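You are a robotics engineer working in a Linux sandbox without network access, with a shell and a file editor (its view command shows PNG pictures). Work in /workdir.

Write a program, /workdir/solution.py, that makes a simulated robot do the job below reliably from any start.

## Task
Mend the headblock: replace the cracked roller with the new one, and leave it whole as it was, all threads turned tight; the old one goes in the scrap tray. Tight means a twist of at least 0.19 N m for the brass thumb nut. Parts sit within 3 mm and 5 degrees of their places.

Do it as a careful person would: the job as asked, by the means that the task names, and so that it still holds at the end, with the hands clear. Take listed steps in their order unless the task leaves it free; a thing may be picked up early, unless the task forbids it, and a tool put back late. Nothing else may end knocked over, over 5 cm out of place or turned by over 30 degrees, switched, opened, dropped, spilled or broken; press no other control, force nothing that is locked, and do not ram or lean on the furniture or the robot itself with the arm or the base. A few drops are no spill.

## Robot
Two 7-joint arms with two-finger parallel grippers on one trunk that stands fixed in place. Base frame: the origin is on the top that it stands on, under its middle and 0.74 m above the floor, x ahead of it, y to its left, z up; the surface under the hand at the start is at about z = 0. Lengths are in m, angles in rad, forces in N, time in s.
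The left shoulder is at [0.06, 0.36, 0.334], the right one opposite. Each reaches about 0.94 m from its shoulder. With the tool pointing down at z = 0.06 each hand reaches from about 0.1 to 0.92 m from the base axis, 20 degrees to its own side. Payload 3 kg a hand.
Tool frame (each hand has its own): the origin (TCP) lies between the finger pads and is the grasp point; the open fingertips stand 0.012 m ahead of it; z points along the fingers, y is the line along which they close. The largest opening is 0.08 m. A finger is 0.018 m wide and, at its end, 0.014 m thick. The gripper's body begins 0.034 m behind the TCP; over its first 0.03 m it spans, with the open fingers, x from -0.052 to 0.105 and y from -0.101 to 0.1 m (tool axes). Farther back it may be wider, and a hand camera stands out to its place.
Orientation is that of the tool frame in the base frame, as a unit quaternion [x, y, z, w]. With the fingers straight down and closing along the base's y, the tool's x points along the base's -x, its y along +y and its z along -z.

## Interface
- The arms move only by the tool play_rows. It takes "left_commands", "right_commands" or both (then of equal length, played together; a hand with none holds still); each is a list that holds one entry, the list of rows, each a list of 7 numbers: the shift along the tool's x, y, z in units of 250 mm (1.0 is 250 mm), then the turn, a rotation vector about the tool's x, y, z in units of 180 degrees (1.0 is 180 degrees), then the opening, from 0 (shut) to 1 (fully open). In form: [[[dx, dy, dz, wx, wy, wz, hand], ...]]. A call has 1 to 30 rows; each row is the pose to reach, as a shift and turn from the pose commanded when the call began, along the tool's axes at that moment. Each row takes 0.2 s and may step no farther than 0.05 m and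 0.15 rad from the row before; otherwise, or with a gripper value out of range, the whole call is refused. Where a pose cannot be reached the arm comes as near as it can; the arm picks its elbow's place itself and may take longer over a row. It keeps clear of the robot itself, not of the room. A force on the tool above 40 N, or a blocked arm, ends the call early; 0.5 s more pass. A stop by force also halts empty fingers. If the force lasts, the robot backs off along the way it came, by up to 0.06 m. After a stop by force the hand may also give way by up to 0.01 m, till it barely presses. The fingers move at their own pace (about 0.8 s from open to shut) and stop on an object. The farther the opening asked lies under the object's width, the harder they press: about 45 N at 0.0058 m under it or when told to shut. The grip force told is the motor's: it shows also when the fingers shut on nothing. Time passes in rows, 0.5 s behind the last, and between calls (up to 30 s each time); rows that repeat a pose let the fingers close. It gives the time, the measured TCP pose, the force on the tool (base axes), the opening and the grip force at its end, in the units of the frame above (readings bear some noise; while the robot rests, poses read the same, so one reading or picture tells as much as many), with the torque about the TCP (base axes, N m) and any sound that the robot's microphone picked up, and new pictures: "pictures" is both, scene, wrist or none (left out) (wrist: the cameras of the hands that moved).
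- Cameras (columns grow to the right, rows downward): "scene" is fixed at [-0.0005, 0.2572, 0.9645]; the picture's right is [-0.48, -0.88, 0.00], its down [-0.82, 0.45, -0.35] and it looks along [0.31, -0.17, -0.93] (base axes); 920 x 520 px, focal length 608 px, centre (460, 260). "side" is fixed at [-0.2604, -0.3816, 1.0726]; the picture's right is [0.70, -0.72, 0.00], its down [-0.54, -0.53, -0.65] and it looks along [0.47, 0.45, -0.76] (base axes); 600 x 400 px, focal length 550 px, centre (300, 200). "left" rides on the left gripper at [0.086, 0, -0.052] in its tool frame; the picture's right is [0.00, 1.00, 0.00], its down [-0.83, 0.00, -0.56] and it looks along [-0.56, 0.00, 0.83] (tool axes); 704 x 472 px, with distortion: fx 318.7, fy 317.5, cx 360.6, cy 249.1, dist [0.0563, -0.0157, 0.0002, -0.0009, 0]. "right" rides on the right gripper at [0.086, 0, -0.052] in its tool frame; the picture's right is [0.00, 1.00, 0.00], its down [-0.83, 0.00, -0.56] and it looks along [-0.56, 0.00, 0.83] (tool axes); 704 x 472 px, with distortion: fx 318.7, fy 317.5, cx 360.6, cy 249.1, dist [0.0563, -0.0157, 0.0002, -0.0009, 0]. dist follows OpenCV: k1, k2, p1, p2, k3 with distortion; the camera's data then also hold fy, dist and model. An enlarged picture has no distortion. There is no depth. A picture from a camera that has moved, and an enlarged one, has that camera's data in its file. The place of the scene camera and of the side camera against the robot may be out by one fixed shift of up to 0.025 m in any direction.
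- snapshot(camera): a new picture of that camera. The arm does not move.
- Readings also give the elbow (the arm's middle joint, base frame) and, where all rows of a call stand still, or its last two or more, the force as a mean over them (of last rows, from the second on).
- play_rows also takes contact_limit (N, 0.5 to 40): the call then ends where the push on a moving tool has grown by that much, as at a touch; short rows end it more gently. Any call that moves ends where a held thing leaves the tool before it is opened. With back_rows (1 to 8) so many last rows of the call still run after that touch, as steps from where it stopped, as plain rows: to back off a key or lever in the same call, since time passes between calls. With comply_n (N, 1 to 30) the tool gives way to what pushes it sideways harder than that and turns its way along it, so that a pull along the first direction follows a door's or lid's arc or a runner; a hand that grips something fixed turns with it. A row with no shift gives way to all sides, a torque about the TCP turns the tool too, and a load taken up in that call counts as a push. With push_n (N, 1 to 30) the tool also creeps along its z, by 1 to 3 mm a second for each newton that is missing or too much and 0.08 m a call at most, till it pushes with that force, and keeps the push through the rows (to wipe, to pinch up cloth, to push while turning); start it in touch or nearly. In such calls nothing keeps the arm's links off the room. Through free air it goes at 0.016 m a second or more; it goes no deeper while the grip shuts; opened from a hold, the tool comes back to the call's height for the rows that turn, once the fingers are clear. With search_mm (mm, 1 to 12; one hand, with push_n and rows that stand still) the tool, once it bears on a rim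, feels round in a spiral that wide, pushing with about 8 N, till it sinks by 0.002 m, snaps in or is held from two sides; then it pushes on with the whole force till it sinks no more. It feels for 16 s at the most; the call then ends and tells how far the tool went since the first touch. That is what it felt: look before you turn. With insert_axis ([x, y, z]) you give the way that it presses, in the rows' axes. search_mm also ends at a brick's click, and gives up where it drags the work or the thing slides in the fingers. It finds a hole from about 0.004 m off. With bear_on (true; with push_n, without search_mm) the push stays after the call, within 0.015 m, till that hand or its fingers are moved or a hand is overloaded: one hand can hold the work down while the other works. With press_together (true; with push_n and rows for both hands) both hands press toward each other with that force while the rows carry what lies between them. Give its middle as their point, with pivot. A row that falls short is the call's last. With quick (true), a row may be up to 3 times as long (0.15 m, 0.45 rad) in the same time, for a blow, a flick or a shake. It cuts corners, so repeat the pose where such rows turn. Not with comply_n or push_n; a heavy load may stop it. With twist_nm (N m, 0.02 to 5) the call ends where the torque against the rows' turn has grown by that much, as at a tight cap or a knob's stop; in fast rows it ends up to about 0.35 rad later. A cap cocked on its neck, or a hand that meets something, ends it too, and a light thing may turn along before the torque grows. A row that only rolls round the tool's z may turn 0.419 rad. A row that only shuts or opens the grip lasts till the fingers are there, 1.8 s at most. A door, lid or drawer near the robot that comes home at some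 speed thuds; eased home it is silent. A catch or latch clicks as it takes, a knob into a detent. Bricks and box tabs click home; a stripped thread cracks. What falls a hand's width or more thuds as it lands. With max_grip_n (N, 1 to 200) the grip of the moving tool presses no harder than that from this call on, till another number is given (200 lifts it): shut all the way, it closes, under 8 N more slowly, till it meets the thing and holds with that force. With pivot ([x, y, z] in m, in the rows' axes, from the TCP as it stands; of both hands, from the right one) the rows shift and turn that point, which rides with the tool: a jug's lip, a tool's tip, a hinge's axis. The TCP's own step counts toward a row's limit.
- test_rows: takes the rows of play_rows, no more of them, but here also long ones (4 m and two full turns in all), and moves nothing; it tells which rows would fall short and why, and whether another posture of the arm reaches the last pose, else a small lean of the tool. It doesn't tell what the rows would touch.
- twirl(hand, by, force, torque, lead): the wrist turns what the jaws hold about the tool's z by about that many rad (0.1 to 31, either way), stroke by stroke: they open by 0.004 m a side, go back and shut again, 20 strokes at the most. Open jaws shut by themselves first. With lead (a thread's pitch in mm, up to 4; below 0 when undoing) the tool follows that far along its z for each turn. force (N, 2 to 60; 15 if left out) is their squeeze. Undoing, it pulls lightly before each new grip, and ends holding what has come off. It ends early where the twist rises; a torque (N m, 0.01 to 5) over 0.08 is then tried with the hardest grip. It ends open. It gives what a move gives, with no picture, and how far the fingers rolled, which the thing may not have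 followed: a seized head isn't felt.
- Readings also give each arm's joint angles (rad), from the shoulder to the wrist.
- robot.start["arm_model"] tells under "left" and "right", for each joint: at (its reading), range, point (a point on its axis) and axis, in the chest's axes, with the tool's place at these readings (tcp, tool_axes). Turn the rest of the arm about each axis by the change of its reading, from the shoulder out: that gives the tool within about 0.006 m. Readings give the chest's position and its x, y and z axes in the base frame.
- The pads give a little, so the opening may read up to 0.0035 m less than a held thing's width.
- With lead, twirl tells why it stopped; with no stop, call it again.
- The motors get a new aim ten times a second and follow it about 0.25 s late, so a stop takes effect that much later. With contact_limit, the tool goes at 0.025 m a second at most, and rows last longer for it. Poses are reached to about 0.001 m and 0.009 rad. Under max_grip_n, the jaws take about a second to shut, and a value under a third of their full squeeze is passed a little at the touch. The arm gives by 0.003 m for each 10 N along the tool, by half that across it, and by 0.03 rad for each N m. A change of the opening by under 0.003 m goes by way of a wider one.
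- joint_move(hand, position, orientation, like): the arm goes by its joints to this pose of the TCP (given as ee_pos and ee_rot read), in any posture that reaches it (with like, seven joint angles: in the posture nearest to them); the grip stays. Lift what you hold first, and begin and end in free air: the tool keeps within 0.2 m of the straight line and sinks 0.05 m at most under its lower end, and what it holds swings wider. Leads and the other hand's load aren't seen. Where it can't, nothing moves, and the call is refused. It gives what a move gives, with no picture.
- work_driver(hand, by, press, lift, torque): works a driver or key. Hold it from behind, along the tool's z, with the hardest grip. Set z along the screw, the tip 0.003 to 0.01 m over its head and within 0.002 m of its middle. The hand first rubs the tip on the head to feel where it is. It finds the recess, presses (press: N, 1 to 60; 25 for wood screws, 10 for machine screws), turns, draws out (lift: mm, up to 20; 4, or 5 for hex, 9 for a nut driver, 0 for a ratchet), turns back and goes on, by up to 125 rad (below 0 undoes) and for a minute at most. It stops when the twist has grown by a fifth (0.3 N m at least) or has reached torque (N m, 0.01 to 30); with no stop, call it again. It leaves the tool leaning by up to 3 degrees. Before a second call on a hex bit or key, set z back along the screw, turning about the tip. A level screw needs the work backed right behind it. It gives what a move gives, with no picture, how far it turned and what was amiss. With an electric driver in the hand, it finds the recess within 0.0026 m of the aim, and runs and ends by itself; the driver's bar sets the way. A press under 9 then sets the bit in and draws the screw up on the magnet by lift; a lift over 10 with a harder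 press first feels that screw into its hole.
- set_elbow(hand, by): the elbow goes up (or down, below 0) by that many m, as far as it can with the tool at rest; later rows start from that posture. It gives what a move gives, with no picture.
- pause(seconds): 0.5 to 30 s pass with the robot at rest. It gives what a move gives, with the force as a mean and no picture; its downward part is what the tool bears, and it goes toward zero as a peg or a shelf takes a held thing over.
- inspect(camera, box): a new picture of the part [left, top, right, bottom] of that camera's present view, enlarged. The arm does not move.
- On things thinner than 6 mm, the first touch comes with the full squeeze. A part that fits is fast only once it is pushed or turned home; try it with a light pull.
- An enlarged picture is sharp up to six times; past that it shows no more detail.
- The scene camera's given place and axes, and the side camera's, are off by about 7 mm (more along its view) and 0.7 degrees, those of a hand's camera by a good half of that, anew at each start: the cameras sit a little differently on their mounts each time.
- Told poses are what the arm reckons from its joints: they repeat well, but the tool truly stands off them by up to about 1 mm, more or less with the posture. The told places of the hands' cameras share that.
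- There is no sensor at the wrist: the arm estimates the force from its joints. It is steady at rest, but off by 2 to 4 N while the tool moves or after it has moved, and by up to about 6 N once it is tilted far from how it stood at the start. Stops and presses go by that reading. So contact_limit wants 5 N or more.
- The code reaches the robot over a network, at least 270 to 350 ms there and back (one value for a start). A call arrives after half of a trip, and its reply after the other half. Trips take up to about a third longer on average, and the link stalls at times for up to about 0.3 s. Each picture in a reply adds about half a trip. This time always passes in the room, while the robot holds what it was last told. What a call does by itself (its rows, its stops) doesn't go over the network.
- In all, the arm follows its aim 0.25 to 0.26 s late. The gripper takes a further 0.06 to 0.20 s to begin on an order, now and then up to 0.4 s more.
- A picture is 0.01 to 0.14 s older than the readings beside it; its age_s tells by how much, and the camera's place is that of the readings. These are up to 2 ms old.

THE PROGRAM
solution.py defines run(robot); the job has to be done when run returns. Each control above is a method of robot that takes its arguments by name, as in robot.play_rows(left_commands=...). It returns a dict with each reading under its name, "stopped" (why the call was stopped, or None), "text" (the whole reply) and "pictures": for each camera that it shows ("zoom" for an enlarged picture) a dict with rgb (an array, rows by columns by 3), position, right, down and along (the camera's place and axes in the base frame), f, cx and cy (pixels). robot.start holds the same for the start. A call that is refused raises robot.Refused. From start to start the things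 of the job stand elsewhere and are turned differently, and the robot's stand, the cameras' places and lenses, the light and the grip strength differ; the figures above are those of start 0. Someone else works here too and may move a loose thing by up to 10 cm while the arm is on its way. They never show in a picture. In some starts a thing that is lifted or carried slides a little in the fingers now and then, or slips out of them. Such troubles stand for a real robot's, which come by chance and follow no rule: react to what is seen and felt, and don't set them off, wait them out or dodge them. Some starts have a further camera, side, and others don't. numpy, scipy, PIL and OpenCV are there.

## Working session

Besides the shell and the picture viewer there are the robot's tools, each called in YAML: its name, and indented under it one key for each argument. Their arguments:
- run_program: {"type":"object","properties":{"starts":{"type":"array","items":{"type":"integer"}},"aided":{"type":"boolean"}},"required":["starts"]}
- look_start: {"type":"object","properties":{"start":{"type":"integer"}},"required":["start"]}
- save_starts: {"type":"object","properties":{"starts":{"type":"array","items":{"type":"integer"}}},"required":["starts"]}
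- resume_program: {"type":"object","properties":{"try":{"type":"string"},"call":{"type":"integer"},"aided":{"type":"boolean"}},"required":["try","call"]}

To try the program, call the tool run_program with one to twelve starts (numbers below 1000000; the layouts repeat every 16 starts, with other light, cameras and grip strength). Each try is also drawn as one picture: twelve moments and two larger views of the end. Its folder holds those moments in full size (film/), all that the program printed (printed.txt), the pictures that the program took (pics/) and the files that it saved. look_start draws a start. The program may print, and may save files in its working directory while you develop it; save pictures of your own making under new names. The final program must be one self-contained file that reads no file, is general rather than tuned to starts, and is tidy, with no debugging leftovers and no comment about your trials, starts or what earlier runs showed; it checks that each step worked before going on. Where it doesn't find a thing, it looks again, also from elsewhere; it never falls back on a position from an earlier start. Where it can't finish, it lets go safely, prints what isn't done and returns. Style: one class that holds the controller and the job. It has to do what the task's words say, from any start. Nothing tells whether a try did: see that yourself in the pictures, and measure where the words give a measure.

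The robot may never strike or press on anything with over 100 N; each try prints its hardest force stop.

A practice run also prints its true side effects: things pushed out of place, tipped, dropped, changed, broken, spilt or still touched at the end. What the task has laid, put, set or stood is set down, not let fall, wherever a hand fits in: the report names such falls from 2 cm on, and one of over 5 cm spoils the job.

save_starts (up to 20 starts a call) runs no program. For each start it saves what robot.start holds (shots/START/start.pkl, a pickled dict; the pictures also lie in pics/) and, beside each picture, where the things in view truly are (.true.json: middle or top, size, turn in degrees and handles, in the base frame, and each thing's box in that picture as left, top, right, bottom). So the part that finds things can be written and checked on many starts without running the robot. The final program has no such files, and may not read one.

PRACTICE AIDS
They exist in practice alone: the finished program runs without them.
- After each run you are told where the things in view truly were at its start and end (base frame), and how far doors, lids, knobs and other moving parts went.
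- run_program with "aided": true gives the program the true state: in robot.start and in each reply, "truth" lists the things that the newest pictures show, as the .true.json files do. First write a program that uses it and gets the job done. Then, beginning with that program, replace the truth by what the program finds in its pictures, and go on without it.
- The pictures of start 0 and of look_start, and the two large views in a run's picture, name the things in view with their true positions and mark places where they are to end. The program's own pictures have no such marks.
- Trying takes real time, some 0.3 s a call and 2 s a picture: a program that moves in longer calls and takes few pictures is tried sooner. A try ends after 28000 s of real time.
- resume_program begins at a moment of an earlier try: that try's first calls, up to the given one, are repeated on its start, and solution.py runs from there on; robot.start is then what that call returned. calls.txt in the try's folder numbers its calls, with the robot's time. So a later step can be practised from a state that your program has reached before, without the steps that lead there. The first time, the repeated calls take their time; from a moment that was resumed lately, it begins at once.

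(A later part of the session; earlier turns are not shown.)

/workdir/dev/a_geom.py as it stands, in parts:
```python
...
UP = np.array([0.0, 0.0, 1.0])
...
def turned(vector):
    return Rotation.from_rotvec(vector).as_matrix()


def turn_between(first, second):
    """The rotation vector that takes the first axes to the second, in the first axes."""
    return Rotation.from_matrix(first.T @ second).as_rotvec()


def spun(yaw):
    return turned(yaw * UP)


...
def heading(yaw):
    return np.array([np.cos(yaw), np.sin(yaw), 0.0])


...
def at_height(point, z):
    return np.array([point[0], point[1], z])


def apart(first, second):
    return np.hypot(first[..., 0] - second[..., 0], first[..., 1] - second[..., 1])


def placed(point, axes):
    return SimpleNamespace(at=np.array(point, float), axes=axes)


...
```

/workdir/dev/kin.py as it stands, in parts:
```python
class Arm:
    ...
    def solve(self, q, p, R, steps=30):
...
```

View /workdir/tmp/a.png

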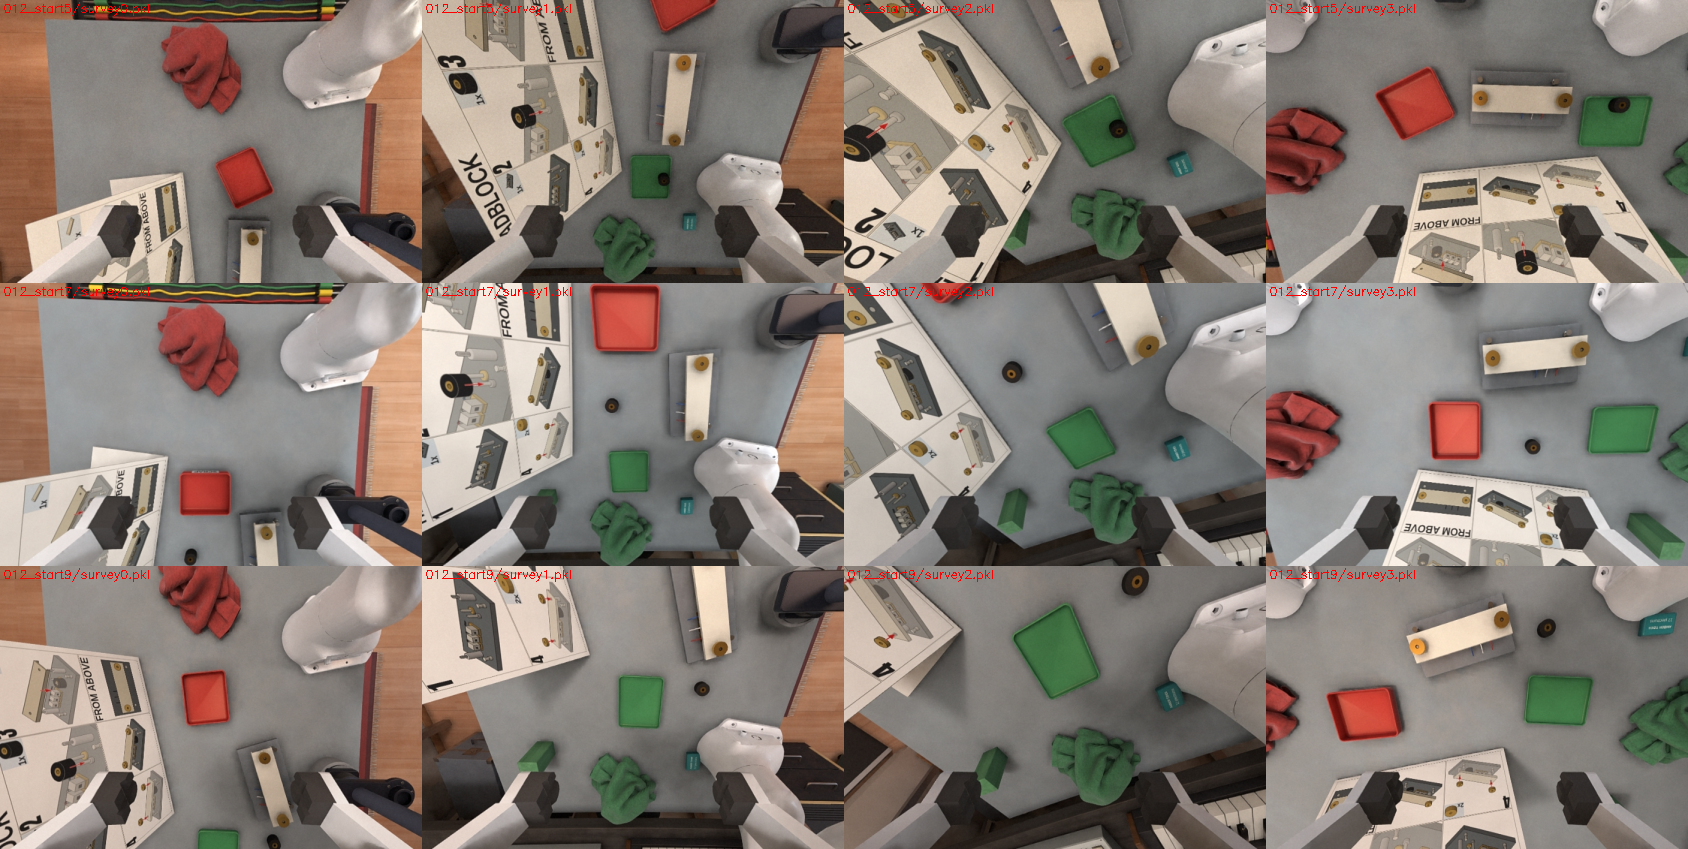

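View /workdir/tmp/b.png

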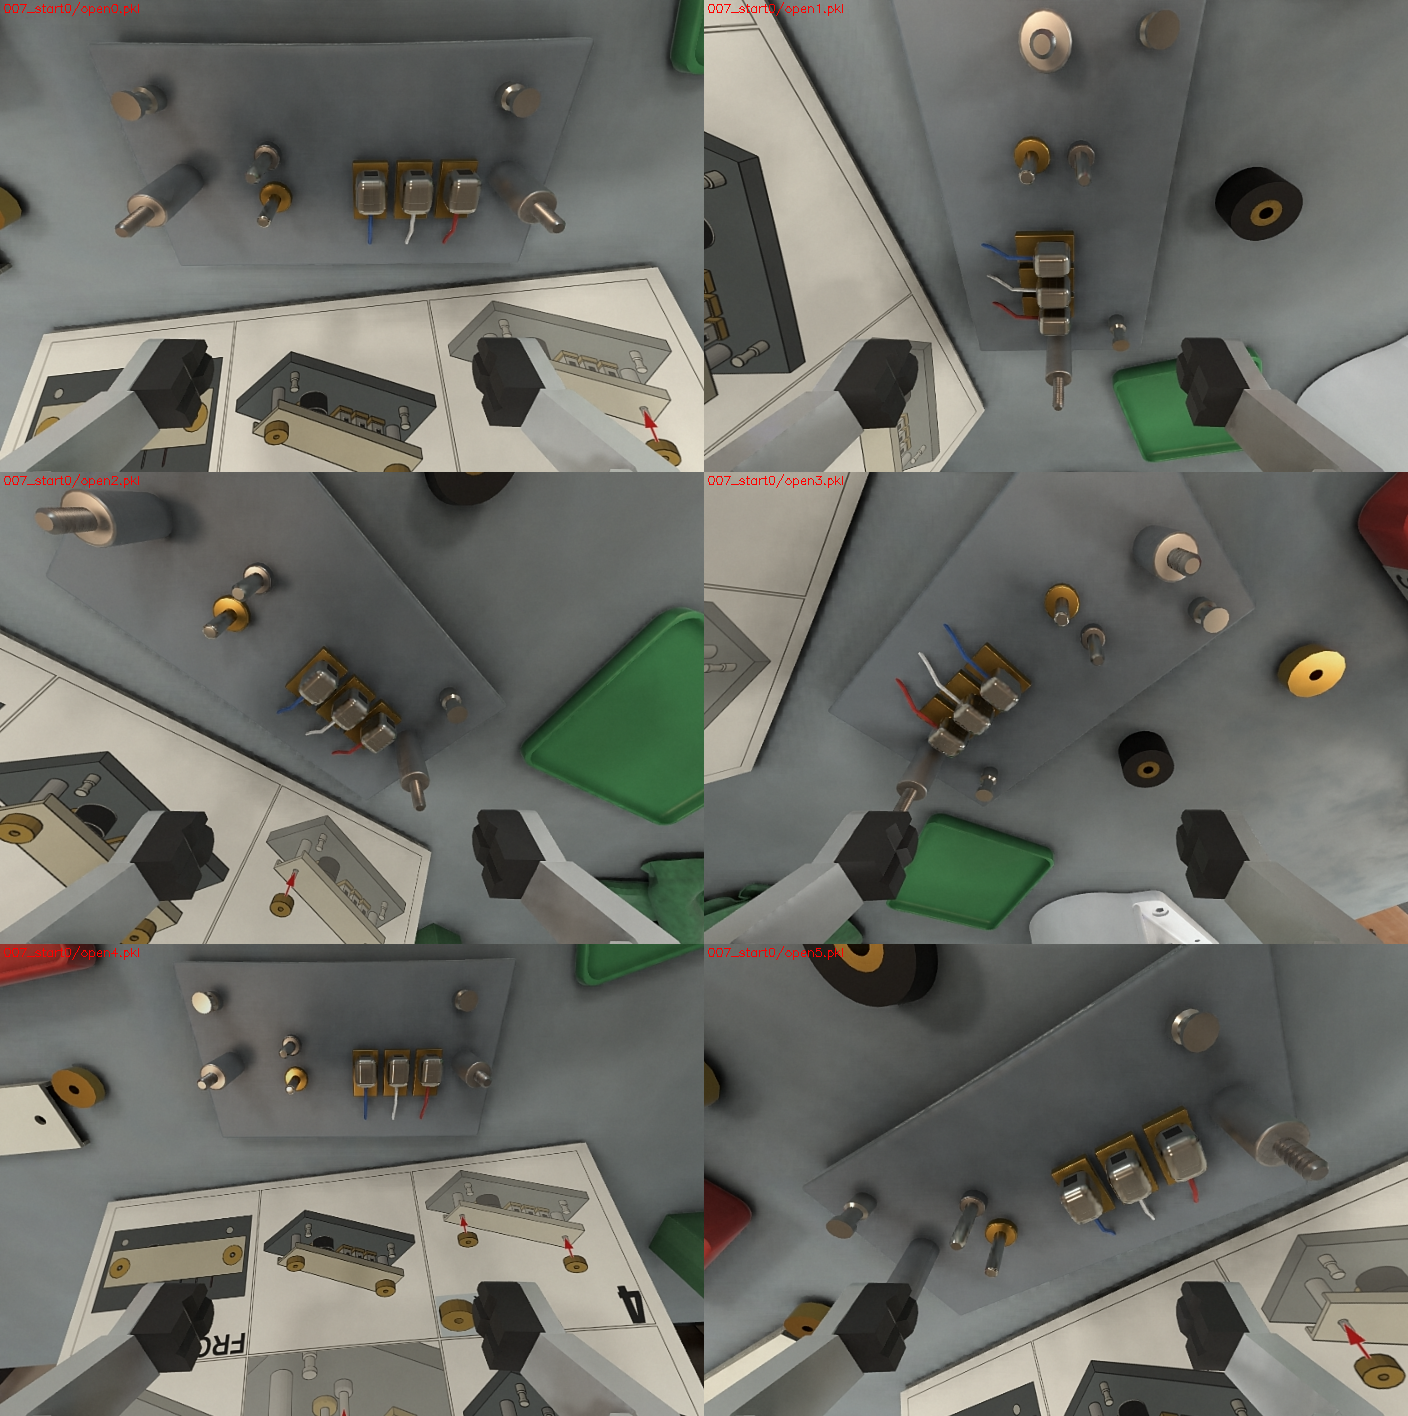

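```bash
cd /workdir; cat > tmp/s.py <<'E'
import pickle,glob,json,numpy as np,cv2
for s in range(16):
    T={}
    for f in glob.glob(f'shots/{s}/**/*.true.json',recursive=True):
        d=json.load(open(f))
        d=d if isinstance(d,list) else d.get('things',d)
        for t in d: T[(t['name'],tuple(t['centre']))]=t
    if s==0:
        for t in T.values(): print({k:v for k,v in t.items() if k!='box'})
    hb=[t for t in T.values() if t['name']=='headblock'][0]
    y=np.radians(hb['yaw']);R=np.array([[np.cos(y),np.sin(y)],[-np.sin(y),np.cos(y)]])
    print(s,hb['centre'],hb['yaw'],[(t['name'][:7],(R@(np.array(t['centre'][:2])-hb['centre'][:2])).round(3).tolist(),t['centre'][2]) for t in T.values() if t['name'] in('cracked roller','brass thumb nut')], [(t['centre'],t['yaw'],t['size']) for t in T.values() if 'leaflet' in t['name']])
p=pickle.load(open('runs/012_start3/cal0.pkl','rb'));print({k:v for k,v in p.items() if k not in('rgb','truth')})
E
python3 tmp/s.py
```

```text
Traceback (most recent call last):
  File "/workdir/tmp/s.py", line 7, in <module>
    for t in d: T[(t['name'],tuple(t['centre']))]=t
                                   ~^^^^^^^^^^
KeyError: 'centre'
```

```bash
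cd /workdir; find shots/0 | head -20; f=$(find shots/0 -name '*scene.true.json'); head -c 1500 $f
```

```text
shots/0
shots/0/start.pkl
shots/0/pics
shots/0/pics/000_scene.png
shots/0/pics/000_left.json
shots/0/pics/000_left.png
shots/0/pics/000_side.true.json
shots/0/pics/000_scene.json
shots/0/pics/000_scene.true.json
shots/0/pics/000_right.true.json
shots/0/pics/000_right.png
shots/0/pics/000_left.true.json
shots/0/pics/000_side.json
shots/0/pics/000_right.json
shots/0/pics/000_side.png
{"time_s": 0.0, "things": [{"name": "headblock", "centre": [0.311, 0.155, 0.035], "size": [0.2, 0.11, 0.07], "yaw": -96.0, "tilt": 0, "foot_top_z": [0.0, 0.07], "box": [356, 231, 492, 331]}, {"name": "new roller", "centre": [0.209, 0.159, 0.01], "size": [0.032, 0.03, 0.02], "yaw": -91.0, "tilt": 0, "foot_top_z": [0.0, 0.02], "box": [440, 323, 460, 346]}, {"name": "head cover", "centre": [0.311, 0.155, 0.053], "size": [0.188, 0.05, 0.011], "yaw": -96.0, "tilt": 0, "foot_top_z": [0.047, 0.058], "box": [361, 237, 482, 308]}, {"name": "brass thumb nut", "centre": [0.319, 0.233, 0.065], "size": [0.027, 0.027, 0.014], "yaw": -96.0, "tilt": 0, "foot_top_z": [0.058, 0.072], "box": [366, 278, 384, 296]}, {"name": "brass thumb nut", "centre": [0.303, 0.078, 0.065], "size": [0.027, 0.027, 0.014], "yaw": -96.0, "tilt": 0, "foot_top_z": [0.058, 0.072], "box": [459, 242, 475, 260]}, {"name": "cracked roller", "centre": [0.296, 0.121, 0.034], "size": [0.032, 0.03, 0.02], "yaw": -96.0, "tilt": 0, "foot_top_z": [0.024, 0.044], "box": [439, 276, 456, 286]}, {"name": "scrap tray", "top": [0.183, -0.045, 0.004], "size": [0.124, 0.104], "yaw": -176.0}, {"name": "headblock leaflet", "centre": [0.501, 0.133, 0.133], "size": [0.42, 0.193, 0.265], "yaw": -88.0, "tilt": 0, "foot_top_z": [0.0, 0.265], "box": [207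, 35, 515, 288]}, {"name": "green tile block", "centre": [0.51, 0.46, 0.048], "size": [0.045, 0.045, 0.095], "yaw": 89.0, "tilt": 0, "foot_top_z": [0.0, 0.095], "box": [173, 228, 228, 282]}, {"
```

```bash
cd /workdir; cat > dev/truth.py <<'E'
import glob,json,numpy as np
def layout(s):
    T={}
    for f in glob.glob(f'/workdir/shots/{s%16}/pics/*.true.json'):
        for t in json.load(open(f))['things']:
            t.setdefault('centre',t.get('top')); T[(t['name'],tuple(t['centre']))]=t
    return list(T.values())
def named(T,name): return [t for t in T if t['name']==name]
E
cat > tmp/s.py <<'E'
import sys; sys.path.insert(0,'dev')
import pickle,numpy as np
from truth import *
for t in layout(0): print({k:v for k,v in t.items() if k!='box'})
for s in range(16):
    T=layout(s)
    hb=named(T,'headblock')[0]
    y=np.radians(hb['yaw']);R=np.array([[np.cos(y),np.sin(y)],[-np.sin(y),np.cos(y)]])
    print(s,hb['centre'][:2],hb['yaw'],[((R@(np.array(t['centre'][:2])-hb['centre'][:2])).round(3).tolist(),t['centre'][2]) for t in T if t['name'] in('cracked roller',)], [(t['centre'][:2],t['yaw']) for t in T if 'leaflet' in t['name']], [(t['centre'],t['yaw']) for t in T if t['name'] in('new roller','scrap tray')])
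p=pickle.load(open('runs/012_start3/cal0.pkl','rb'));print({k:v for k,v in p.items() if k not in('rgb','truth')})
E
python3 tmp/s.py
```

```text
{'name': 'headblock', 'centre': [0.311, 0.155, 0.035], 'size': [0.2, 0.11, 0.07], 'yaw': -96.0, 'tilt': 0, 'foot_top_z': [0.0, 0.07]}
{'name': 'new roller', 'centre': [0.209, 0.159, 0.01], 'size': [0.032, 0.03, 0.02], 'yaw': -91.0, 'tilt': 0, 'foot_top_z': [0.0, 0.02]}
{'name': 'head cover', 'centre': [0.311, 0.155, 0.053], 'size': [0.188, 0.05, 0.011], 'yaw': -96.0, 'tilt': 0, 'foot_top_z': [0.047, 0.058]}
{'name': 'brass thumb nut', 'centre': [0.319, 0.233, 0.065], 'size': [0.027, 0.027, 0.014], 'yaw': -96.0, 'tilt': 0, 'foot_top_z': [0.058, 0.072]}
{'name': 'brass thumb nut', 'centre': [0.303, 0.078, 0.065], 'size': [0.027, 0.027, 0.014], 'yaw': -96.0, 'tilt': 0, 'foot_top_z': [0.058, 0.072]}
{'name': 'cracked roller', 'centre': [0.296, 0.121, 0.034], 'size': [0.032, 0.03, 0.02], 'yaw': -96.0, 'tilt': 0, 'foot_top_z': [0.024, 0.044]}
{'name': 'scrap tray', 'top': [0.183, -0.045, 0.004], 'size': [0.124, 0.104], 'yaw': -176.0, 'centre': [0.183, -0.045, 0.004]}
{'name': 'headblock leaflet', 'centre': [0.501, 0.133, 0.133], 'size': [0.42, 0.193, 0.265], 'yaw': -88.0, 'tilt': 0, 'foot_top_z': [0.0, 0.265]}
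{'name': 'green tile block', 'centre': [0.51, 0.46, 0.048], 'size': [0.045, 0.045, 0.095], 'yaw': 89.0, 'tilt': 0, 'foot_top_z': [0.0, 0.095]}
{'name': 'green tour shirt', 'centre': [0.293, 0.591, 0.032], 'corners': [[0.192, 0.642, 0.004], [0.34, 0.474, 0.008], [0.392, 0.547, 0.002], [0.222, 0.691, 0.004]], 'top_z': 0.111, 'own_corners': [[0.214, 0.587, 0.001], [0.286, 0.595, 0.001], [0.342, 0.493, 0.001], [0.238, 0.668, 0.001]], 'lies_open': 0.2, 'neck': [0.377, 0.569, 0.005]}
{'name': 'step three key', 'centre': [0.477, 0.789, 0.123], 'handles': [[0.477, 0.789, 0.126]], 'moves': 'slides', 'axis': [0.0, 0.1, -1.0], 'now': -0.0, 'shut_open': [0.0, 0.003]}
{'name': 'step two key', 'centre': [0.435, 0.789, 0.123], 'handles': [[0.435, 0.789, 0.126]], 'moves': 'slides', 'axis': [0.0, 0.1, -1.0], 'now': -0.0, 'shut_open': [0.0, 0.003]}
{'name': 'step four key', 'centre': [0.519, 0.789, 0.123], 'handles': [[0.519, 0.789, 0.126]], 'moves': 'slides', 'axis': [0.0, 0.1, -1.0], 'now': -0.0, 'shut_open': [0.0, 0.003]}
{'name': 'step one key', 'centre': [0.393, 0.789, 0.123], 'handles': [[0.393, 0.789, 0.126]], 'moves': 'slides', 'axis': [0.0, 0.1, -1.0], 'now': -0.0, 'shut_open': [0.0, 0.003]}
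{'name': 'step five key', 'centre': [0.561, 0.789, 0.123], 'handles': [[0.561, 0.789, 0.126]], 'moves': 'slides', 'axis': [0.0, 0.1, -1.0], 'now': -0.0, 'shut_open': [0.0, 0.003]}
{'name': 'step six key', 'centre': [0.603, 0.789, 0.123], 'handles': [[0.603, 0.789, 0.126]], 'moves': 'slides', 'axis': [0.0, 0.1, -1.0], 'now': -0.0, 'shut_open': [0.0, 0.003]}
0 [0.311, 0.155] -96.0 [([0.035, -0.011], 0.034)] [([0.501, 0.133], -88.0)] [([0.209, 0.159, 0.01], -91.0), ([0.183, -0.045, 0.004], -176.0)]
1 [0.308, 0.093] -122.0 [([0.036, -0.012], 0.034)] [([0.544, 0.193], -97.0)] [([0.303, 0.262, 0.01], -50.0), ([0.308, -0.149, 0.004], -90.0)]
2 [0.366, 0.168] -88.0 [([0.037, -0.011], 0.034)] [([0.538, 0.107], -90.0)] [([0.256, 0.208, 0.01], -175.0), ([0.288, -0.103, 0.004], 72.0)]
3 [0.236, 0.025] -87.0 [([0.036, -0.012], 0.034)] [([0.482, -0.008], -79.0)] [([0.066, 0.143, 0.01], 16.0), ([0.236, -0.183, 0.004], -84.0)]
4 [0.337, -0.009] -89.0 [([0.036, -0.012], 0.034)] [([0.543, -0.045], -86.0)] [([0.235, 0.133, 0.01], -106.0), ([0.147, -0.086, 0.004], -61.0)]
5 [0.216, 0.125] -92.0 [([0.036, -0.012], 0.034)] [([0.463, 0.12], -84.0)] [([0.228, 0.34, 0.014], 18.0), ([0.229, -0.088, 0.004], -65.0), ([0.229, -0.088, 0.014], -65.0)]
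6 [0.165, 0.107] -70.0 [([0.036, -0.012], 0.034)] [([0.533, 0.051], -110.0)] [([0.288, 0.086, 0.01], 168.0), ([0.285, -0.171, 0.004], -78.0)]
7 [0.165, 0.152] -85.0 [([0.036, -0.012], 0.034)] [([0.541, 0.1], -97.0)] [([0.357, 0.176, 0.01], -49.0), ([0.32, -0.002, 0.004], 0.0)]
8 [0.211, 0.114] -103.0 [([0.036, -0.012], 0.034)] [([0.557, 0.076], -100.0)] [([0.362, 0.259, 0.01], 106.0), ([0.29, -0.085, 0.004], -99.0)]
9 [0.164, 0.01] -73.0 [([0.036, -0.013], 0.034)] [([0.547, -0.083], -78.0)] [([0.145, 0.182, 0.01], -7.0), ([0.325, -0.205, 0.004], -84.0)]
10 [0.215, 0.032] -118.0 [([0.037, -0.011], 0.034)] [([0.459, 0.142], -80.0)] [([0.262, 0.188, 0.01], 5.0), ([0.283, -0.187, 0.004], -76.0), ([0.283, -0.187, 0.014], -76.0)]
11 [0.258, 0.101] -130.0 [([0.036, -0.012], 0.034)] [([0.556, 0.144], -76.0)] [([0.235, 0.309, 0.014], -112.0), ([0.254, -0.142, 0.004], -103.0)]
12 [0.25, 0.123] -80.0 [([0.036, -0.013], 0.034)] [([0.542, 0.154], -88.0)] [([0.367, 0.246, 0.01], -110.0), ([0.282, -0.089, 0.004], -108.0)]
13 [0.303, -0.039] -137.0 [([0.036, -0.013], 0.034)] [([0.543, -0.022], -86.0)] [([0.124, 0.157, 0.01], 144.0), ([0.296, -0.313, 0.004], -116.0), ([0.296, -0.313, 0.014], -116.0)]
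14 [0.267, 0.136] -106.0 [([0.036, -0.013], 0.034)] [([0.532, 0.141], -99.0)] [([0.295, 0.352, 0.014], -165.0), ([0.291, -0.128, 0.004], -57.0), ([0.291, -0.128, 0.014], -57.0)]
15 [0.213, 0.116] -76.0 [([0.036, -0.013], 0.034)] [([0.498, 0.123], -98.0)] [([0.332, 0.354, 0.01], 139.0), ([0.274, -0.143, 0.004], -77.0)]
{'position': array([0.1499, 0.0194, 0.2626]), 'right': array([-0.0536,  0.9985,  0.0028]), 'down': array([0.828 , 0.0428, 0.5592]), 'along': array([ 0.5582,  0.0323, -0.8291]), 'f': 318.7, 'cx': 360.6, 'cy': 249.1, 'fy': 317.5, 'dist': array([ 0.0563, -0.0157,  0.0002, -0.0009,  0.    ]), 'model': 'radial', 'age_s': 0.094, 'ee': (array([0.2366, 0.0249, 0.2101]), array([-0.026,  1.   ,  0.002, -0.002]), array([ 0.578, -0.206,  0.578,  2.62 ,  0.18 ,  0.702,  0.953]))}
```

```bash
cd /workdir; cat > tmp/s.py <<'E'
import pickle,glob,numpy as np,cv2,json
fs=sorted(glob.glob('runs/012_start*/survey*.pkl')+glob.glob('runs/012_start*/cal*.pkl')+glob.glob('runs/007_start0/open[01].pkl'))
for f in fs:
    p=pickle.load(open(f,'rb')); im=cv2.resize(p['rgb'],None,fx=.25,fy=.25,interpolation=cv2.INTER_AREA).reshape(-1,3).astype(float)+4
    lg=np.log(im); a=lg[:,0]-lg[:,1]; b=lg[:,1]-lg[:,2]; L=lg.mean(1)
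    g=(abs(a)<.2)&(abs(b)<.2)&(L>3.8)&(L<5.15)
    print(f[9:],np.median(im[g],0).round(),'a %.3f %.3f b %.3f %.3f'%(*np.percentile(a[g],[10,90]),*np.percentile(b[g],[10,90])),'L',np.exp(np.percentile(L[g],[10,90])).round(), 'frac %.2f'%g.mean())
E
python3 tmp/s.py | awk 'NR%2==1'
```

```text
start0/open0.pkl [104. 106. 103.] a -0.043 0.032 b 0.000 0.087 L [ 72. 144.] frac 0.80
start3/cal0.pkl [125. 123. 119.] a 0.000 0.067 b 0.015 0.071 L [ 83. 146.] frac 0.66
start3/cal2.pkl [111. 109. 106.] a 0.008 0.075 b 0.015 0.081 L [ 76. 159.] frac 0.83
start3/cal4.pkl [116. 114. 111.] a 0.000 0.055 b 0.010 0.054 L [ 81. 138.] frac 0.74
start3/survey0.pkl [145. 142. 138.] a 0.007 0.071 b 0.013 0.057 L [ 90. 154.] frac 0.55
start3/survey2.pkl [119. 118. 115.] a -0.008 0.089 b 0.010 0.095 L [ 69. 150.] frac 0.61
start5/cal0.pkl [118. 115. 110.] a 0.010 0.080 b 0.027 0.099 L [ 80. 146.] frac 0.64
start5/cal2.pkl [114. 112. 107.] a 0.008 0.094 b 0.026 0.127 L [ 79. 158.] frac 0.79
start5/cal4.pkl [119. 115. 111.] a 0.008 0.070 b 0.023 0.082 L [ 87. 149.] frac 0.67
start5/survey0.pkl [139. 135. 131.] a 0.014 0.086 b 0.022 0.064 L [ 78. 150.] frac 0.56
start5/survey2.pkl [118. 115. 110.] a 0.000 0.088 b 0.026 0.114 L [ 77. 157.] frac 0.59
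start7/cal0.pkl [132. 133. 132.] a -0.026 0.034 b -0.011 0.024 L [ 90. 159.] frac 0.75
start7/cal2.pkl [129. 130. 130.] a -0.026 0.030 b -0.013 0.019 L [ 92. 156.] frac 0.70
start7/cal4.pkl [118. 117. 116.] a -0.016 0.044 b -0.009 0.034 L [ 85. 146.] frac 0.74
start7/survey0.pkl [151. 151. 150.] a -0.019 0.055 b -0.010 0.030 L [ 74. 162.] frac 0.57
start7/survey2.pkl [122. 124. 124.] a -0.032 0.052 b -0.010 0.062 L [ 79. 150.] frac 0.65
start9/cal0.pkl [136. 131. 126.] a 0.022 0.081 b 0.019 0.059 L [ 89. 157.] frac 0.74
start9/cal2.pkl [140. 134. 130.] a 0.020 0.083 b 0.019 0.057 L [ 76. 162.] frac 0.73
start9/cal4.pkl [128. 123. 118.] a 0.026 0.088 b 0.018 0.075 L [ 78. 144.] frac 0.75
start9/survey0.pkl [142. 135. 129.] a 0.029 0.100 b 0.024 0.075 L [ 85. 154.] frac 0.61
start9/survey2.pkl [126. 121. 116.] a 0.016 0.115 b 0.021 0.106 L [ 82. 141.] frac 0.68
```

```bash
cd /workdir; cat > dev/b_vision.py <<'E'
# ---------------------------------------------------------------- pictures

def ramp(value, low, high):
    return np.clip((value - low) / (high - low), 0, 1)


def shades_of(rgb):
    """For each colour of interest, how much each pixel has it (0 to 1), judged against the grey table."""
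    logs = np.log(rgb + 4)
    sample = logs[::6, ::6].reshape(-1, 3)
    grey = (np.abs(np.diff(sample, axis=1)).max(1) < 0.2) & (sample.mean(1) > 3.8) & (sample.mean(1) < 5.15)
    red, green, blue = np.moveaxis(logs - np.median(sample[grey] if grey.any() else sample, axis=0), 2, 0)
    return red - green, green - blue, (red + green + blue) / 3


def view_of(picture, mount):
    """A picture with its camera. The mount's error (turn, shift) is shared by all views of a hand."""
    rgb = cv2.GaussianBlur(picture['rgb'].astype(np.float32), (0, 0), 0.7)
    axes = Rotation.from_matrix(np.array([picture[name] for name in ('right', 'down', 'along')]).T).as_matrix()
    return SimpleNamespace(
        rgb=rgb, told=placed(picture['position'], axes), mount=mount, shades=shades_of(rgb),
        focal=np.array([picture['f'], picture.get('fy', picture['f'])]),
        middle=np.array([picture['cx'], picture['cy']]), lens=np.array(picture.get('dist', np.zeros(5))),
        clear=np.ones(rgb.shape[:2], np.float32))


def eye_of(view, mount=None):
    mount = view.mount if mount is None else mount
    return placed(view.told.at + view.told.axes @ mount[3:], view.told.axes @ turned(mount[:3]))


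def project(view, points, eye=None):
    """The pixels of the points; far outside the picture for those that the lens doesn't take in."""
    eye = eye or eye_of(view)
    local = (points - eye.at) @ eye.axes
    x, y = np.moveaxis(local[..., :2] / np.maximum(local[..., 2:], 1e-4), -1, 0)
    k1, k2, p1, p2, k3 = view.lens
    square = np.minimum(x * x + y * y, 2.5)
    radial = 1 + square * (k1 + square * (k2 + square * k3))
    bent = np.stack([x * radial + 2 * p1 * x * y + p2 * (square + 2 * x * x),
                     y * radial + 2 * p2 * x * y + p1 * (square + 2 * y * y)], -1)
    return np.where((square < 2.5)[..., None], bent * view.focal + view.middle, -1e3)


def sampled(image, pixels):
    grid = np.ascontiguousarray(pixels if pixels.ndim == 3 else pixels[None], np.float32)
    values = cv2.remap(image, grid, None, cv2.INTER_LINEAR)
    return values if pixels.ndim == 3 else values[0]
E
cat > dev/lib.py <<'E'
import sys,pickle,glob,json,time
sys.path.insert(0,'/workdir/dev')
from truth import *
for _f in ('a_geom','b_vision'):
    exec(compile(open(f'/workdir/dev/{_f}.py').read(),_f+'.py','exec'))
np.set_printoptions(precision=4,suppress=True,linewidth=170)
def load(f):
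    if f.endswith('.pkl'): return pickle.load(open(f,'rb'))
    p=json.load(open(f[:-4]+'.json')); p['rgb']=cv2.imread(f)[...,::-1].copy(); return p
E
cat > tmp/s.py <<'E'
exec(open('dev/lib.py').read())
S={}
for s in (3,5,7,9):
  T=layout(s)
  for f in sorted(glob.glob(f'runs/012_start{s}/*.pkl')):
    v=view_of(load(f),np.zeros(6))
    def add(k,p):
        px=project(v,np.array([p],float))
        if 5<px[0,0]<699 and 5<px[0,1]<335: S.setdefault(k,[]).append([sampled(x.astype(np.float32),px)[0] for x in v.shades])
    hb=named(T,'headblock')[0]; R=spun(np.radians(hb['yaw'])); c=at_height(hb['centre'],0)
    for n in named(T,'brass thumb nut'):
        for d in ((.008,0),(-.008,0),(0,.008),(0,-.008)): add('nut',at_height(n['centre'],.072)+[*d,0])
    for u in (-.04,0,.04): add('cover',c+R@[u,0,.058])
    t=named(T,'scrap tray')[0]
    for d in ((.02,0),(-.02,0),(0,.02),(0,-.02)): add('tray',at_height(t['centre'],.004)+[*d,0])
    r=named(T,'new roller')[0]
    for d in ((.011,0),(-.011,0),(0,.011),(0,-.011)): add('roller',np.array(r['centre'])+[*d,.01])
    lf=named(T,'headblock leaflet')[0]
    for a in (-.2,-.1,0,.1,.2): add('leaflet',at_height(lf['centre'],0)+spun(np.radians(lf['yaw']))@[a,-.085,.016])
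for k,x in S.items(): print(k,len(x)); print(np.percentile(np.array(x),[0,5,25,50,75,95,100],axis=0).T.round(2))
E
python3 tmp/s.py
```

```text
nut 242
[[-0.01  0.15  0.29  0.33  0.36  0.39  0.58]
 [-0.    0.41  0.69  0.78  0.84  0.89  1.47]
 [-2.08 -0.89 -0.64 -0.41 -0.17  0.34  0.58]]
cover 100
[[0.05 0.06 0.06 0.07 0.07 0.08 0.09]
 [0.06 0.08 0.08 0.08 0.09 0.1  0.11]
 [0.08 0.22 0.38 0.49 0.54 0.59 0.62]]
tray 62
[[ 0.79  0.82  0.96  1.05  1.1   1.15  1.17]
 [ 0.08  0.12  0.14  0.15  0.17  0.18  0.19]
 [-0.61 -0.56 -0.36 -0.31 -0.25 -0.12 -0.06]]
leaflet 65
[[ 0.02  0.03  0.04  0.05  0.05  0.06  0.07]
 [ 0.01  0.02  0.04  0.04  0.06  0.07  0.08]
 [-0.13 -0.08  0.38  0.44  0.5   0.55  0.65]]
roller 95
[[-0.07 -0.01  0.07  0.11  0.16  0.31  0.36]
 [-0.02 -0.01  0.03  0.08  0.17  0.6   0.68]
 [-1.69 -1.62 -1.35 -1.22 -0.9  -0.13  0.06]]
```

```bash
cd /workdir; cat > dev/b_vision.py <<'E'
# ---------------------------------------------------------------- pictures

def ramp(value, low, high):
    return np.clip((value - low) / (high - low), 0, 1)


def shades_of(rgb):
    """For each colour of interest, how much each pixel has it (0 to 1), judged against the grey table."""
    logs = np.log(rgb + 4)
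    sample = logs[::6, ::6].reshape(-1, 3)
    grey = (np.abs(np.diff(sample, axis=1)).max(1) < 0.2) & (sample.mean(1) > 3.8) & (sample.mean(1) < 5.15)
    red, green, blue = np.moveaxis(logs - np.median(sample[grey] if grey.any() else sample, axis=0), 2, 0)
    warm, yellow, light = red - green, green - blue, (red + green + blue) / 3
    tint = np.maximum(np.abs(warm), np.abs(yellow))
    cream = ramp(light, 0.1, 0.3) * ramp(warm + yellow, 0.03, 0.08) * ramp(tint, 0.3, 0.2)
    return {
        'brass': ramp(yellow, 0.2, 0.4) * ramp(yellow - warm, 0.05, 0.2) * ramp(warm, -0.15, -0.03),
        'brown': ramp(yellow, 0.15, 0.25) * ramp(warm, 0.15, 0.25) * ramp(warm, 0.8, 0.6),
        'red': ramp(warm, 0.55, 0.8), 'green': ramp(warm, -0.25, -0.45) * ramp(yellow, 0.1, 0.3),
        'dark': ramp(light, -0.55, -0.9) * ramp(tint, 0.45, 0.3), 'cream': cream,
        'table': ramp(tint, 0.14, 0.1) * ramp(light, -1.0, -0.8) * ramp(light, 0.42, 0.34) * (1 - cream)}


def view_of(picture, mount):
    """A picture with its camera. The error of the mount (turn, shift) is shared by all views of a hand."""
    rgb = cv2.GaussianBlur(picture['rgb'].astype(np.float32), (0, 0), 0.7)
    axes = Rotation.from_matrix(np.array([picture[name] for name in ('right', 'down', 'along')]).T).as_matrix()
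    return SimpleNamespace(
        rgb=rgb, told=placed(picture['position'], axes), mount=mount, shades=shades_of(rgb),
        focal=np.array([picture['f'], picture.get('fy', picture['f'])]),
        middle=np.array([picture['cx'], picture['cy']]), lens=np.array(picture.get('dist', np.zeros(5))),
        clear=np.ones(rgb.shape[:2], np.float32))


def eye_of(view):
    return placed(view.told.at + view.told.axes @ view.mount[3:], view.told.axes @ turned(view.mount[:3]))


def project(view, points):
    """The pixels of the points; far outside the picture for those that the lens doesn't take in."""
    eye = eye_of(view)
    local = (points - eye.at) @ eye.axes
    x, y = np.moveaxis(local[..., :2] / np.maximum(local[..., 2:], 1e-4), -1, 0)
    k1, k2, p1, p2, k3 = view.lens
    square = np.minimum(x * x + y * y, 2.5)
    radial = 1 + square * (k1 + square * (k2 + square * k3))
    bent = np.stack([x * radial + 2 * p1 * x * y + p2 * (square + 2 * x * x),
                     y * radial + 2 * p2 * x * y + p1 * (square + 2 * y * y)], -1)
    return np.where((square < 2.5)[..., None], bent * view.focal + view.middle, -1e3)


def sampled(image, pixels):
    grid = np.ascontiguousarray(pixels if pixels.ndim == 3 else pixels[None], np.float32)
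    values = cv2.remap(image, grid, None, cv2.INTER_LINEAR)
    return values if pixels.ndim == 3 else values[0]


def hide(view, points, border=4):
    """Marks what lies behind the hull of the points as not seen."""
    pixels = project(view, points)
    pixels = pixels[pixels[:, 0] > -999]
    if len(pixels) > 2:
        hull = cv2.convexHull(np.round(pixels).astype(np.int32))
        cv2.fillConvexPoly(view.clear, hull, 0)
        cv2.polylines(view.clear, [hull], True, 0, 2 * border)


def carried(pose, points):
    return np.asarray(points) @ pose.axes.T + pose.at


# ---------------------------------------------------------------- fitting shapes to the edges in pictures

def edges_of(shape, eye):
    """Points and directions of the edges that show from the eye, in the shape's own frame."""
    points, directions = [], []

    def spacing(point):
        return np.linalg.norm(point - eye) / 130

    def arc(middle, radius, start, end):
        count = int(np.ceil(radius * (end - start) / spacing(middle))) + 1
        angles = start + (end - start) * (np.arange(count) + 0.5) / count
        outward = np.stack([np.cos(angles), np.sin(angles), 0 * angles], 1)
        points.append(middle + radius * outward)
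        directions.append(np.cross(UP, outward))

    def line(start, end):
        length = np.linalg.norm(end - start)
        count = int(length / (1.5 * spacing((start + end) / 2))) + 1
        points.append(start + np.outer((np.arange(count) + 0.5) / count, end - start))
        directions.append(np.tile((end - start) / length, (count, 1)))

    for x, y, radius, low, high in shape.rounds:
        toward = np.arctan2(eye[1] - y, eye[0] - x)
        half = np.arccos(radius / max(radius, np.hypot(eye[0] - x, eye[1] - y)))
        for z, whole in ((low, eye[2] < low), (high, eye[2] > high)):
            if whole or half > 0.5:
                arc(np.array([x, y, z]), radius, toward - (np.pi if whole else half), toward + (np.pi if whole else half))
        if half > 0.5:
            for side in (toward - half, toward + half):
                line(np.array([x, y, low]) + radius * heading(side), np.array([x, y, high]) + radius * heading(side))
    for x, y, radius, z in shape.rings:
        if eye[2] / z > 1:
            arc(np.array([x, y, z]), radius, 0, 2 * np.pi)
    for start, end in shape.lines:
        line(np.array(start), np.array(end))
    return np.vstack(points), np.vstack(directions)


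def probe(view, shape, pose, reach):
    """The contrast across the shape's edges within reach pixels, and how each edge moves with the pose and mount."""
    eye = eye_of(view)
    points, directions = edges_of(shape, (eye.at - pose.at) @ pose.axes)
    points, directions = carried(pose, points), directions @ pose.axes.T
    pixels = project(view, points)
    inside = sampled(view.clear, pixels) > 0.99
    inside &= (pixels > 4).all(1) & (pixels < np.array(view.clear.shape[::-1]) - 5).all(1)
    if inside.sum() < 6:
        return None
    points, directions, pixels = points[inside], directions[inside], pixels[inside]
    rates = np.stack([project(view, points + 1e-5 * axis) - pixels for axis in np.eye(3)], 2) / 1e-5
    along = (rates @ directions[..., None])[..., 0]
    along /= np.linalg.norm(along, axis=1, keepdims=True) + 1e-9
    across = along[:, ::-1] * [1, -1]
    rate = (across[:, None] @ rates)[:, 0]
    strip = pixels[:, None] + np.arange(-reach - 1, reach + 2)[:, None] * across[:, None]
    before, middle, after = (sampled(view.rgb, strip + side * along[:, None]) for side in (-1, 0, 1))
    colours = before + middle + after
    change = np.linalg.norm(colours[:, 2:] - colours[:, :-2], axis=2) / 3
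    sideways = np.linalg.norm(after - before, axis=2)[:, 1:-1]
    contrast = np.maximum(change - sideways, 0) / (np.linalg.norm(middle, axis=2).mean(1, keepdims=True) + 60)
    return SimpleNamespace(
        change=change, contrast=contrast * sampled(view.clear, strip[:, 1:-1]), share=inside.mean(),
        by_pose=np.hstack([rate, np.cross(points - pose.at, rate)]),
        by_mount=-np.hstack([np.cross(points - eye.at, rate) @ eye.axes, rate @ eye.axes]))


def firmness(contrast):
    return contrast / (contrast + 0.06)


def nudged(pose, change):
    return placed(pose.at + change[:3], turned(change[3:6]) @ pose.axes)


def sweep(views, shape, pose, spans, reach=14):
    """The pose within the spans (three shifts, three turns) at which the shape's edges meet most contrast."""
    probes = [found for found in (probe(view, shape, pose, reach) for view in views) if found]
    if not probes:
        return pose
    rates, firm = np.vstack([p.by_pose for p in probes]), firmness(np.vstack([p.contrast for p in probes]))
    best, dice = np.zeros(6), np.random.default_rng(0)
    for scale in (1.0, 0.35, 0.12):
        tries = best + scale * np.array(spans) * dice.uniform(-1, 1, (1200, 6))
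        tries[0] = best
        offsets = np.round(tries @ rates.T).astype(int)
        scores = firm[np.arange(len(firm)), np.clip(offsets + reach, 0, 2 * reach)] * (np.abs(offsets) <= reach)
        best = tries[scores.sum(1).argmax()]
    return nudged(pose, best)


def matched(found):
    """For each probed edge, how many pixels off the likeliest edge in the picture is, and its weight."""
    reach = found.change.shape[1] // 2
    before, peak, after = found.change[:, :-2], found.change[:, 1:-1], found.change[:, 2:]
    offsets = np.arange(1 - reach, reach) + 0.5 * (before - after) / np.minimum(before - 2 * peak + after, -1e-6)
    firm = firmness(found.contrast[:, 1:-1]) * ((peak >= before) & (peak > after))
    choice = np.arange(len(firm)), (firm / (1 + (np.clip(offsets, -9, 9) / 2) ** 2)).argmax(1)
    return np.clip(offsets[choice], -reach, reach), firm[choice]


def fit(views, shape, pose, spreads, prior=None, rounds=4):
    """The pose that lays the shape's edges on those in the pictures, with the share of edges that agree."""
    prior, spreads = prior or pose, np.array(spreads, float)
    quality, share = 0.0, 0.0
    for _ in range(rounds):
        probes = [found for found in (probe(view, shape, pose, 4) for view in views) if found]
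        if not probes:
            break
        offsets, firm = np.hstack([matched(found) for found in probes])
        rates = np.vstack([found.by_pose for found in probes]) * spreads
        away = np.concatenate([pose.at - prior.at, prior.axes @ turn_between(prior.axes, pose.axes)])
        away, step = away / np.maximum(spreads, 1e-9) * (spreads > 0), np.zeros(6)
        for _ in range(5):
            weights = firm / (1 + ((offsets - rates @ step) / 0.6) ** 2) ** 2
            step = np.linalg.solve(rates.T * weights @ rates + np.eye(6), rates.T * weights @ offsets - away)
        pose = nudged(pose, step * spreads)
        quality = np.mean((np.abs(offsets - rates @ step) < 1) * ramp(firm, 0.2, 0.5))
        share = sum(found.share for found in probes)
    return SimpleNamespace(at=pose.at, axes=pose.axes, quality=quality, share=share)


def calibrate(views, things):
    """Corrects the views' mount so that each thing (shape, pose, spreads) stands in one place in all of them."""
    poses, mount = [pose for _, pose, _ in things], views[0].mount
    scales = np.concatenate([[0.01] * 3, [0.004] * 3] + [spreads for _, _, spreads in things])
    away = np.concatenate([mount / scales[:6], np.zeros(6 * len(things))])
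    for round_ in range(6):
        rates, offsets, firm = [], [], []
        for index, (shape, _, _) in enumerate(things):
            for view in views:
                own = poses[index]
                if round_ < 2:
                    own = sweep([view], shape, own, (0.006, 0.006, 0, 0, 0, 0.03), reach=24)
                    own = fit([view], shape, own, (0.003, 0.003, 0.001, 0, 0, 0.02), rounds=2)
                found = probe(view, shape, own, 4)
                if found and found.share > 0.5:
                    gap = np.concatenate([own.at - poses[index].at, own.axes @ turn_between(poses[index].axes, own.axes)])
                    off, weight = matched(found)
                    rows = np.zeros((len(off), len(scales)))
                    rows[:, :6], rows[:, 6 * index + 6:6 * index + 12] = found.by_mount, found.by_pose
                    rates.append(rows * scales)
                    offsets.append(off + found.by_pose @ gap)
                    firm.append(weight)
        rates, offsets, firm = np.vstack(rates), np.concatenate(offsets), np.concatenate(firm)
        step = np.zeros(len(scales))
        for width in (8, 4, 2, 1, 0.8, 0.8) if round_ < 2 else (1, 0.8, 0.8):
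            weights = 0.2 * firm / (1 + ((offsets - rates @ step) / width) ** 2)
            step = np.linalg.solve(rates.T * weights @ rates + np.eye(len(step)), rates.T * weights @ offsets - away)
        away += step
        change = step * scales
        mount += change[:6]
        poses = [nudged(pose, change[6 * index + 6:]) for index, pose in enumerate(poses)]
    return poses, np.average(np.abs(offsets - rates @ step) < 1.5, weights=firm)
E
cat >> dev/lib.py <<'E'
def draw(view, items, zoom=3, pad=25, size=None):
    eye=eye_of(view); P=[]
    for shape,pose in items:
        p,_=edges_of(shape,(eye.at-pose.at)@pose.axes); P.append(project(view,carried(pose,p)))
    P=np.vstack(P); H,W=view.clear.shape; P=P[(P>0).all(1)&(P<[W,H]).all(1)]
    if not len(P): return np.zeros((size or 50,size or 50,3),np.uint8)
    lo=np.maximum(P.min(0)-pad,0).astype(int); hi=np.minimum(P.max(0)+pad,[W,H]).astype(int)
    im=(view.rgb*(0.6+0.4*view.clear[...,None]))[lo[1]:hi[1],lo[0]:hi[0],::-1].astype(np.uint8)
    if size: zoom=size/max(im.shape[:2])
    im=cv2.resize(im,None,fx=zoom,fy=zoom,interpolation=cv2.INTER_CUBIC)
    for x,y in (P-lo+.5)*zoom-.5: cv2.circle(im,(int(round(x*8)),int(round(y*8))),8,(255,0,255),-1,cv2.LINE_AA,3)
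    if size:
        o=np.zeros((size,size,3),np.uint8); im=im[:size,:size]; o[:im.shape[0],:im.shape[1]]=im; im=o
    return im
def sheet(ims,cols,out='/workdir/tmp/a.png'):
    h=max(i.shape[0] for i in ims); w=max(i.shape[1] for i in ims)
    ims=[np.pad(i,((0,h-i.shape[0]),(0,w-i.shape[1]),(0,0))) for i in ims]
    while len(ims)%cols: ims.append(ims[0]*0)
    cv2.imwrite(out,np.vstack([np.hstack(ims[i:i+cols]) for i in range(0,len(ims),cols)]))
def shp(rounds=(),rings=(),lines=()): return SimpleNamespace(rounds=rounds,rings=rings,lines=lines)
E
cat > tmp/s.py <<'E'
exec(open('dev/lib.py').read())
NUT=shp(rounds=[(0,0,.01335,-.007,.007)],rings=[(0,0,.003,.007),(0,0,.003,-.007)])
a,b=.094,.025
COVER=shp(lines=[((-a,b,0),(a,b,0)),((-a,-b,0),(a,-b,0)),((a,-b,0),(a,b,0)),((-a,-b,0),(-a,b,0))])
for s in (3,5,7,9):
    T=layout(s); mount=np.zeros(6)
    views=[view_of(load(f),mount) for f in sorted(glob.glob(f'runs/012_start{s}/cal*.pkl'))]
    hb=named(T,'headblock')[0]; R=spun(np.radians(hb['yaw']))
    things=[(NUT,placed(n['centre'],np.eye(3)),(.01,.01,.0001,0,0,0)) for n in named(T,'brass thumb nut')]
    things.append((COVER,placed(at_height(hb['centre'],.058),R),(.01,.01,.001,0,0,.05)))
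    t=time.time(); poses,q=calibrate(views,things)
    print(s,'mount',np.degrees(mount[:3]),mount[3:]*1e3,'q %.2f t %.1f'%(q,time.time()-t),'dist',apart(poses[0].at,poses[1].at))
    for p,(sh,p0,_) in zip(poses,things):
        print('  err',(p.at-p0.at)*1e3,' per view:',*[((f.at-p.at)[:2]*1e3).round(2).tolist()+[round(float(f.quality),2)] for f in (fit([v],sh,p,(.003,.003,0,0,0,.01 if sh is COVER else 0)) for v in views)])
    if s==3: sheet([draw(v,[(sh,p)],size=280,pad=10) for p,(sh,_,_) in zip(poses,things) for v in views],6)
E
python3 tmp/s.py
```

```text
3 mount [-0.1319  0.633  -0.285 ] [ 0.5261 -2.8049 -6.1801] q 0.90 t 0.4 dist 0.15604843014813316
  err [-1.1327 -0.7527 -0.0155]  per view: [-0.16, -0.17, 0.79] [-0.05, 0.0, 0.88] [0.1, -0.05, 0.88] [0.21, 0.49, 0.91] [0.01, -0.12, 0.74] [0.11, -0.09, 0.8]
  err [-0.4995 -0.5035  0.0156]  per view: [-0.14, -0.05, 0.72] [-0.02, -0.02, 0.75] [-0.02, 0.08, 0.82] [-0.01, 0.1, 0.79] [0.04, -0.29, 0.7] [0.2, -0.14, 0.79]
  err [-0.3541 -0.6729 -0.2883]  per view: [0.04, -0.08, 0.9] [-0.07, -0.05, 0.72] [0.03, 0.05, 0.74] [0.08, 0.05, 0.68] [-0.01, -0.23, 0.89] [0.04, -0.12, 0.91]
5 mount [ 0.0539  0.2235 -0.2153] [-0.871   2.4125  1.4391] q 0.88 t 0.4 dist 0.1564283834687409
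  err [-0.4649 -0.0391 -0.0105]  per view: [-0.15, -0.39, 0.75] [-0.06, 0.12, 0.82] [0.11, 0.06, 0.92] [0.06, 0.24, 0.83] [0.1, -0.11, 0.74] [-0.01, -0.26, 0.74]
  err [-0.5424 -0.4143  0.0119]  per view: [-0.09, -0.08, 0.77] [0.01, -0.06, 0.8] [0.04, 0.16, 0.74] [0.04, -0.04, 0.76] [0.01, -0.03, 0.74] [0.05, -0.02, 0.69]
  err [-0.4534 -0.2911 -0.1282]  per view: [-0.22, -0.16, 0.83] [0.01, -0.04, 0.81] [-0.06, 0.07, 0.61] [-0.03, 0.01, 0.57] [-0.01, -0.04, 0.89] [-0.09, -0.15, 0.91]
7 mount [-0.1246  0.3992 -0.0714] [ 1.6636 -1.3345  3.1907] q 0.87 t 0.5 dist 0.15632431786066198
  err [1.4472 0.1416 0.0087]  per view: [0.32, -0.4, 0.78] [-0.02, 0.07, 0.83] [-0.03, -0.24, 0.92] [-0.07, -0.1, 0.75] [-0.09, 0.17, 0.58] [0.08, -0.18, 0.76]
  err [-0.0052  0.4054 -0.0056]  per view: [0.33, -0.12, 0.72] [-0.05, 0.11, 0.73] [-0.01, -0.01, 0.76] [-0.02, -0.05, 0.77] [-0.06, -0.04, 0.75] [0.18, 0.02, 0.72]
  err [ 0.1624  0.1519 -0.2011]  per view: [0.42, -0.05, 0.89] [-0.11, 0.22, 0.6] [-0.07, -0.03, 0.65] [0.05, -0.06, 0.61] [-0.06, -0.01, 0.87] [0.1, -0.05, 0.91]
9 mount [-0.1692  0.0395 -0.1511] [1.0152 2.5914 3.237 ] q 0.91 t 0.5 dist 0.15638290191215537
  err [ 0.2504 -0.2188 -0.0138]  per view: [-0.05, -0.2, 0.76] [-0.02, 0.09, 0.82] [0.08, 0.1, 0.82] [0.04, 0.02, 0.87] [0.09, -0.03, 0.76] [-0.03, -0.1, 0.79]
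  err [ 0.722  -0.8448  0.0164]  per view: [-0.01, -0.03, 0.71] [0.08, -0.02, 0.81] [-0.04, 0.06, 0.75] [0.01, -0.02, 0.79] [0.02, -0.01, 0.81] [-0.11, 0.07, 0.79]
  err [ 0.0213 -0.1252 -0.2227]  per view: [-0.01, -0.05, 0.91] [0.01, -0.03, 0.87] [-0.07, -0.03, 0.79] [0.12, 0.03, 0.74] [0.0, 0.01, 0.89] [-0.14, -0.03, 0.91]
```

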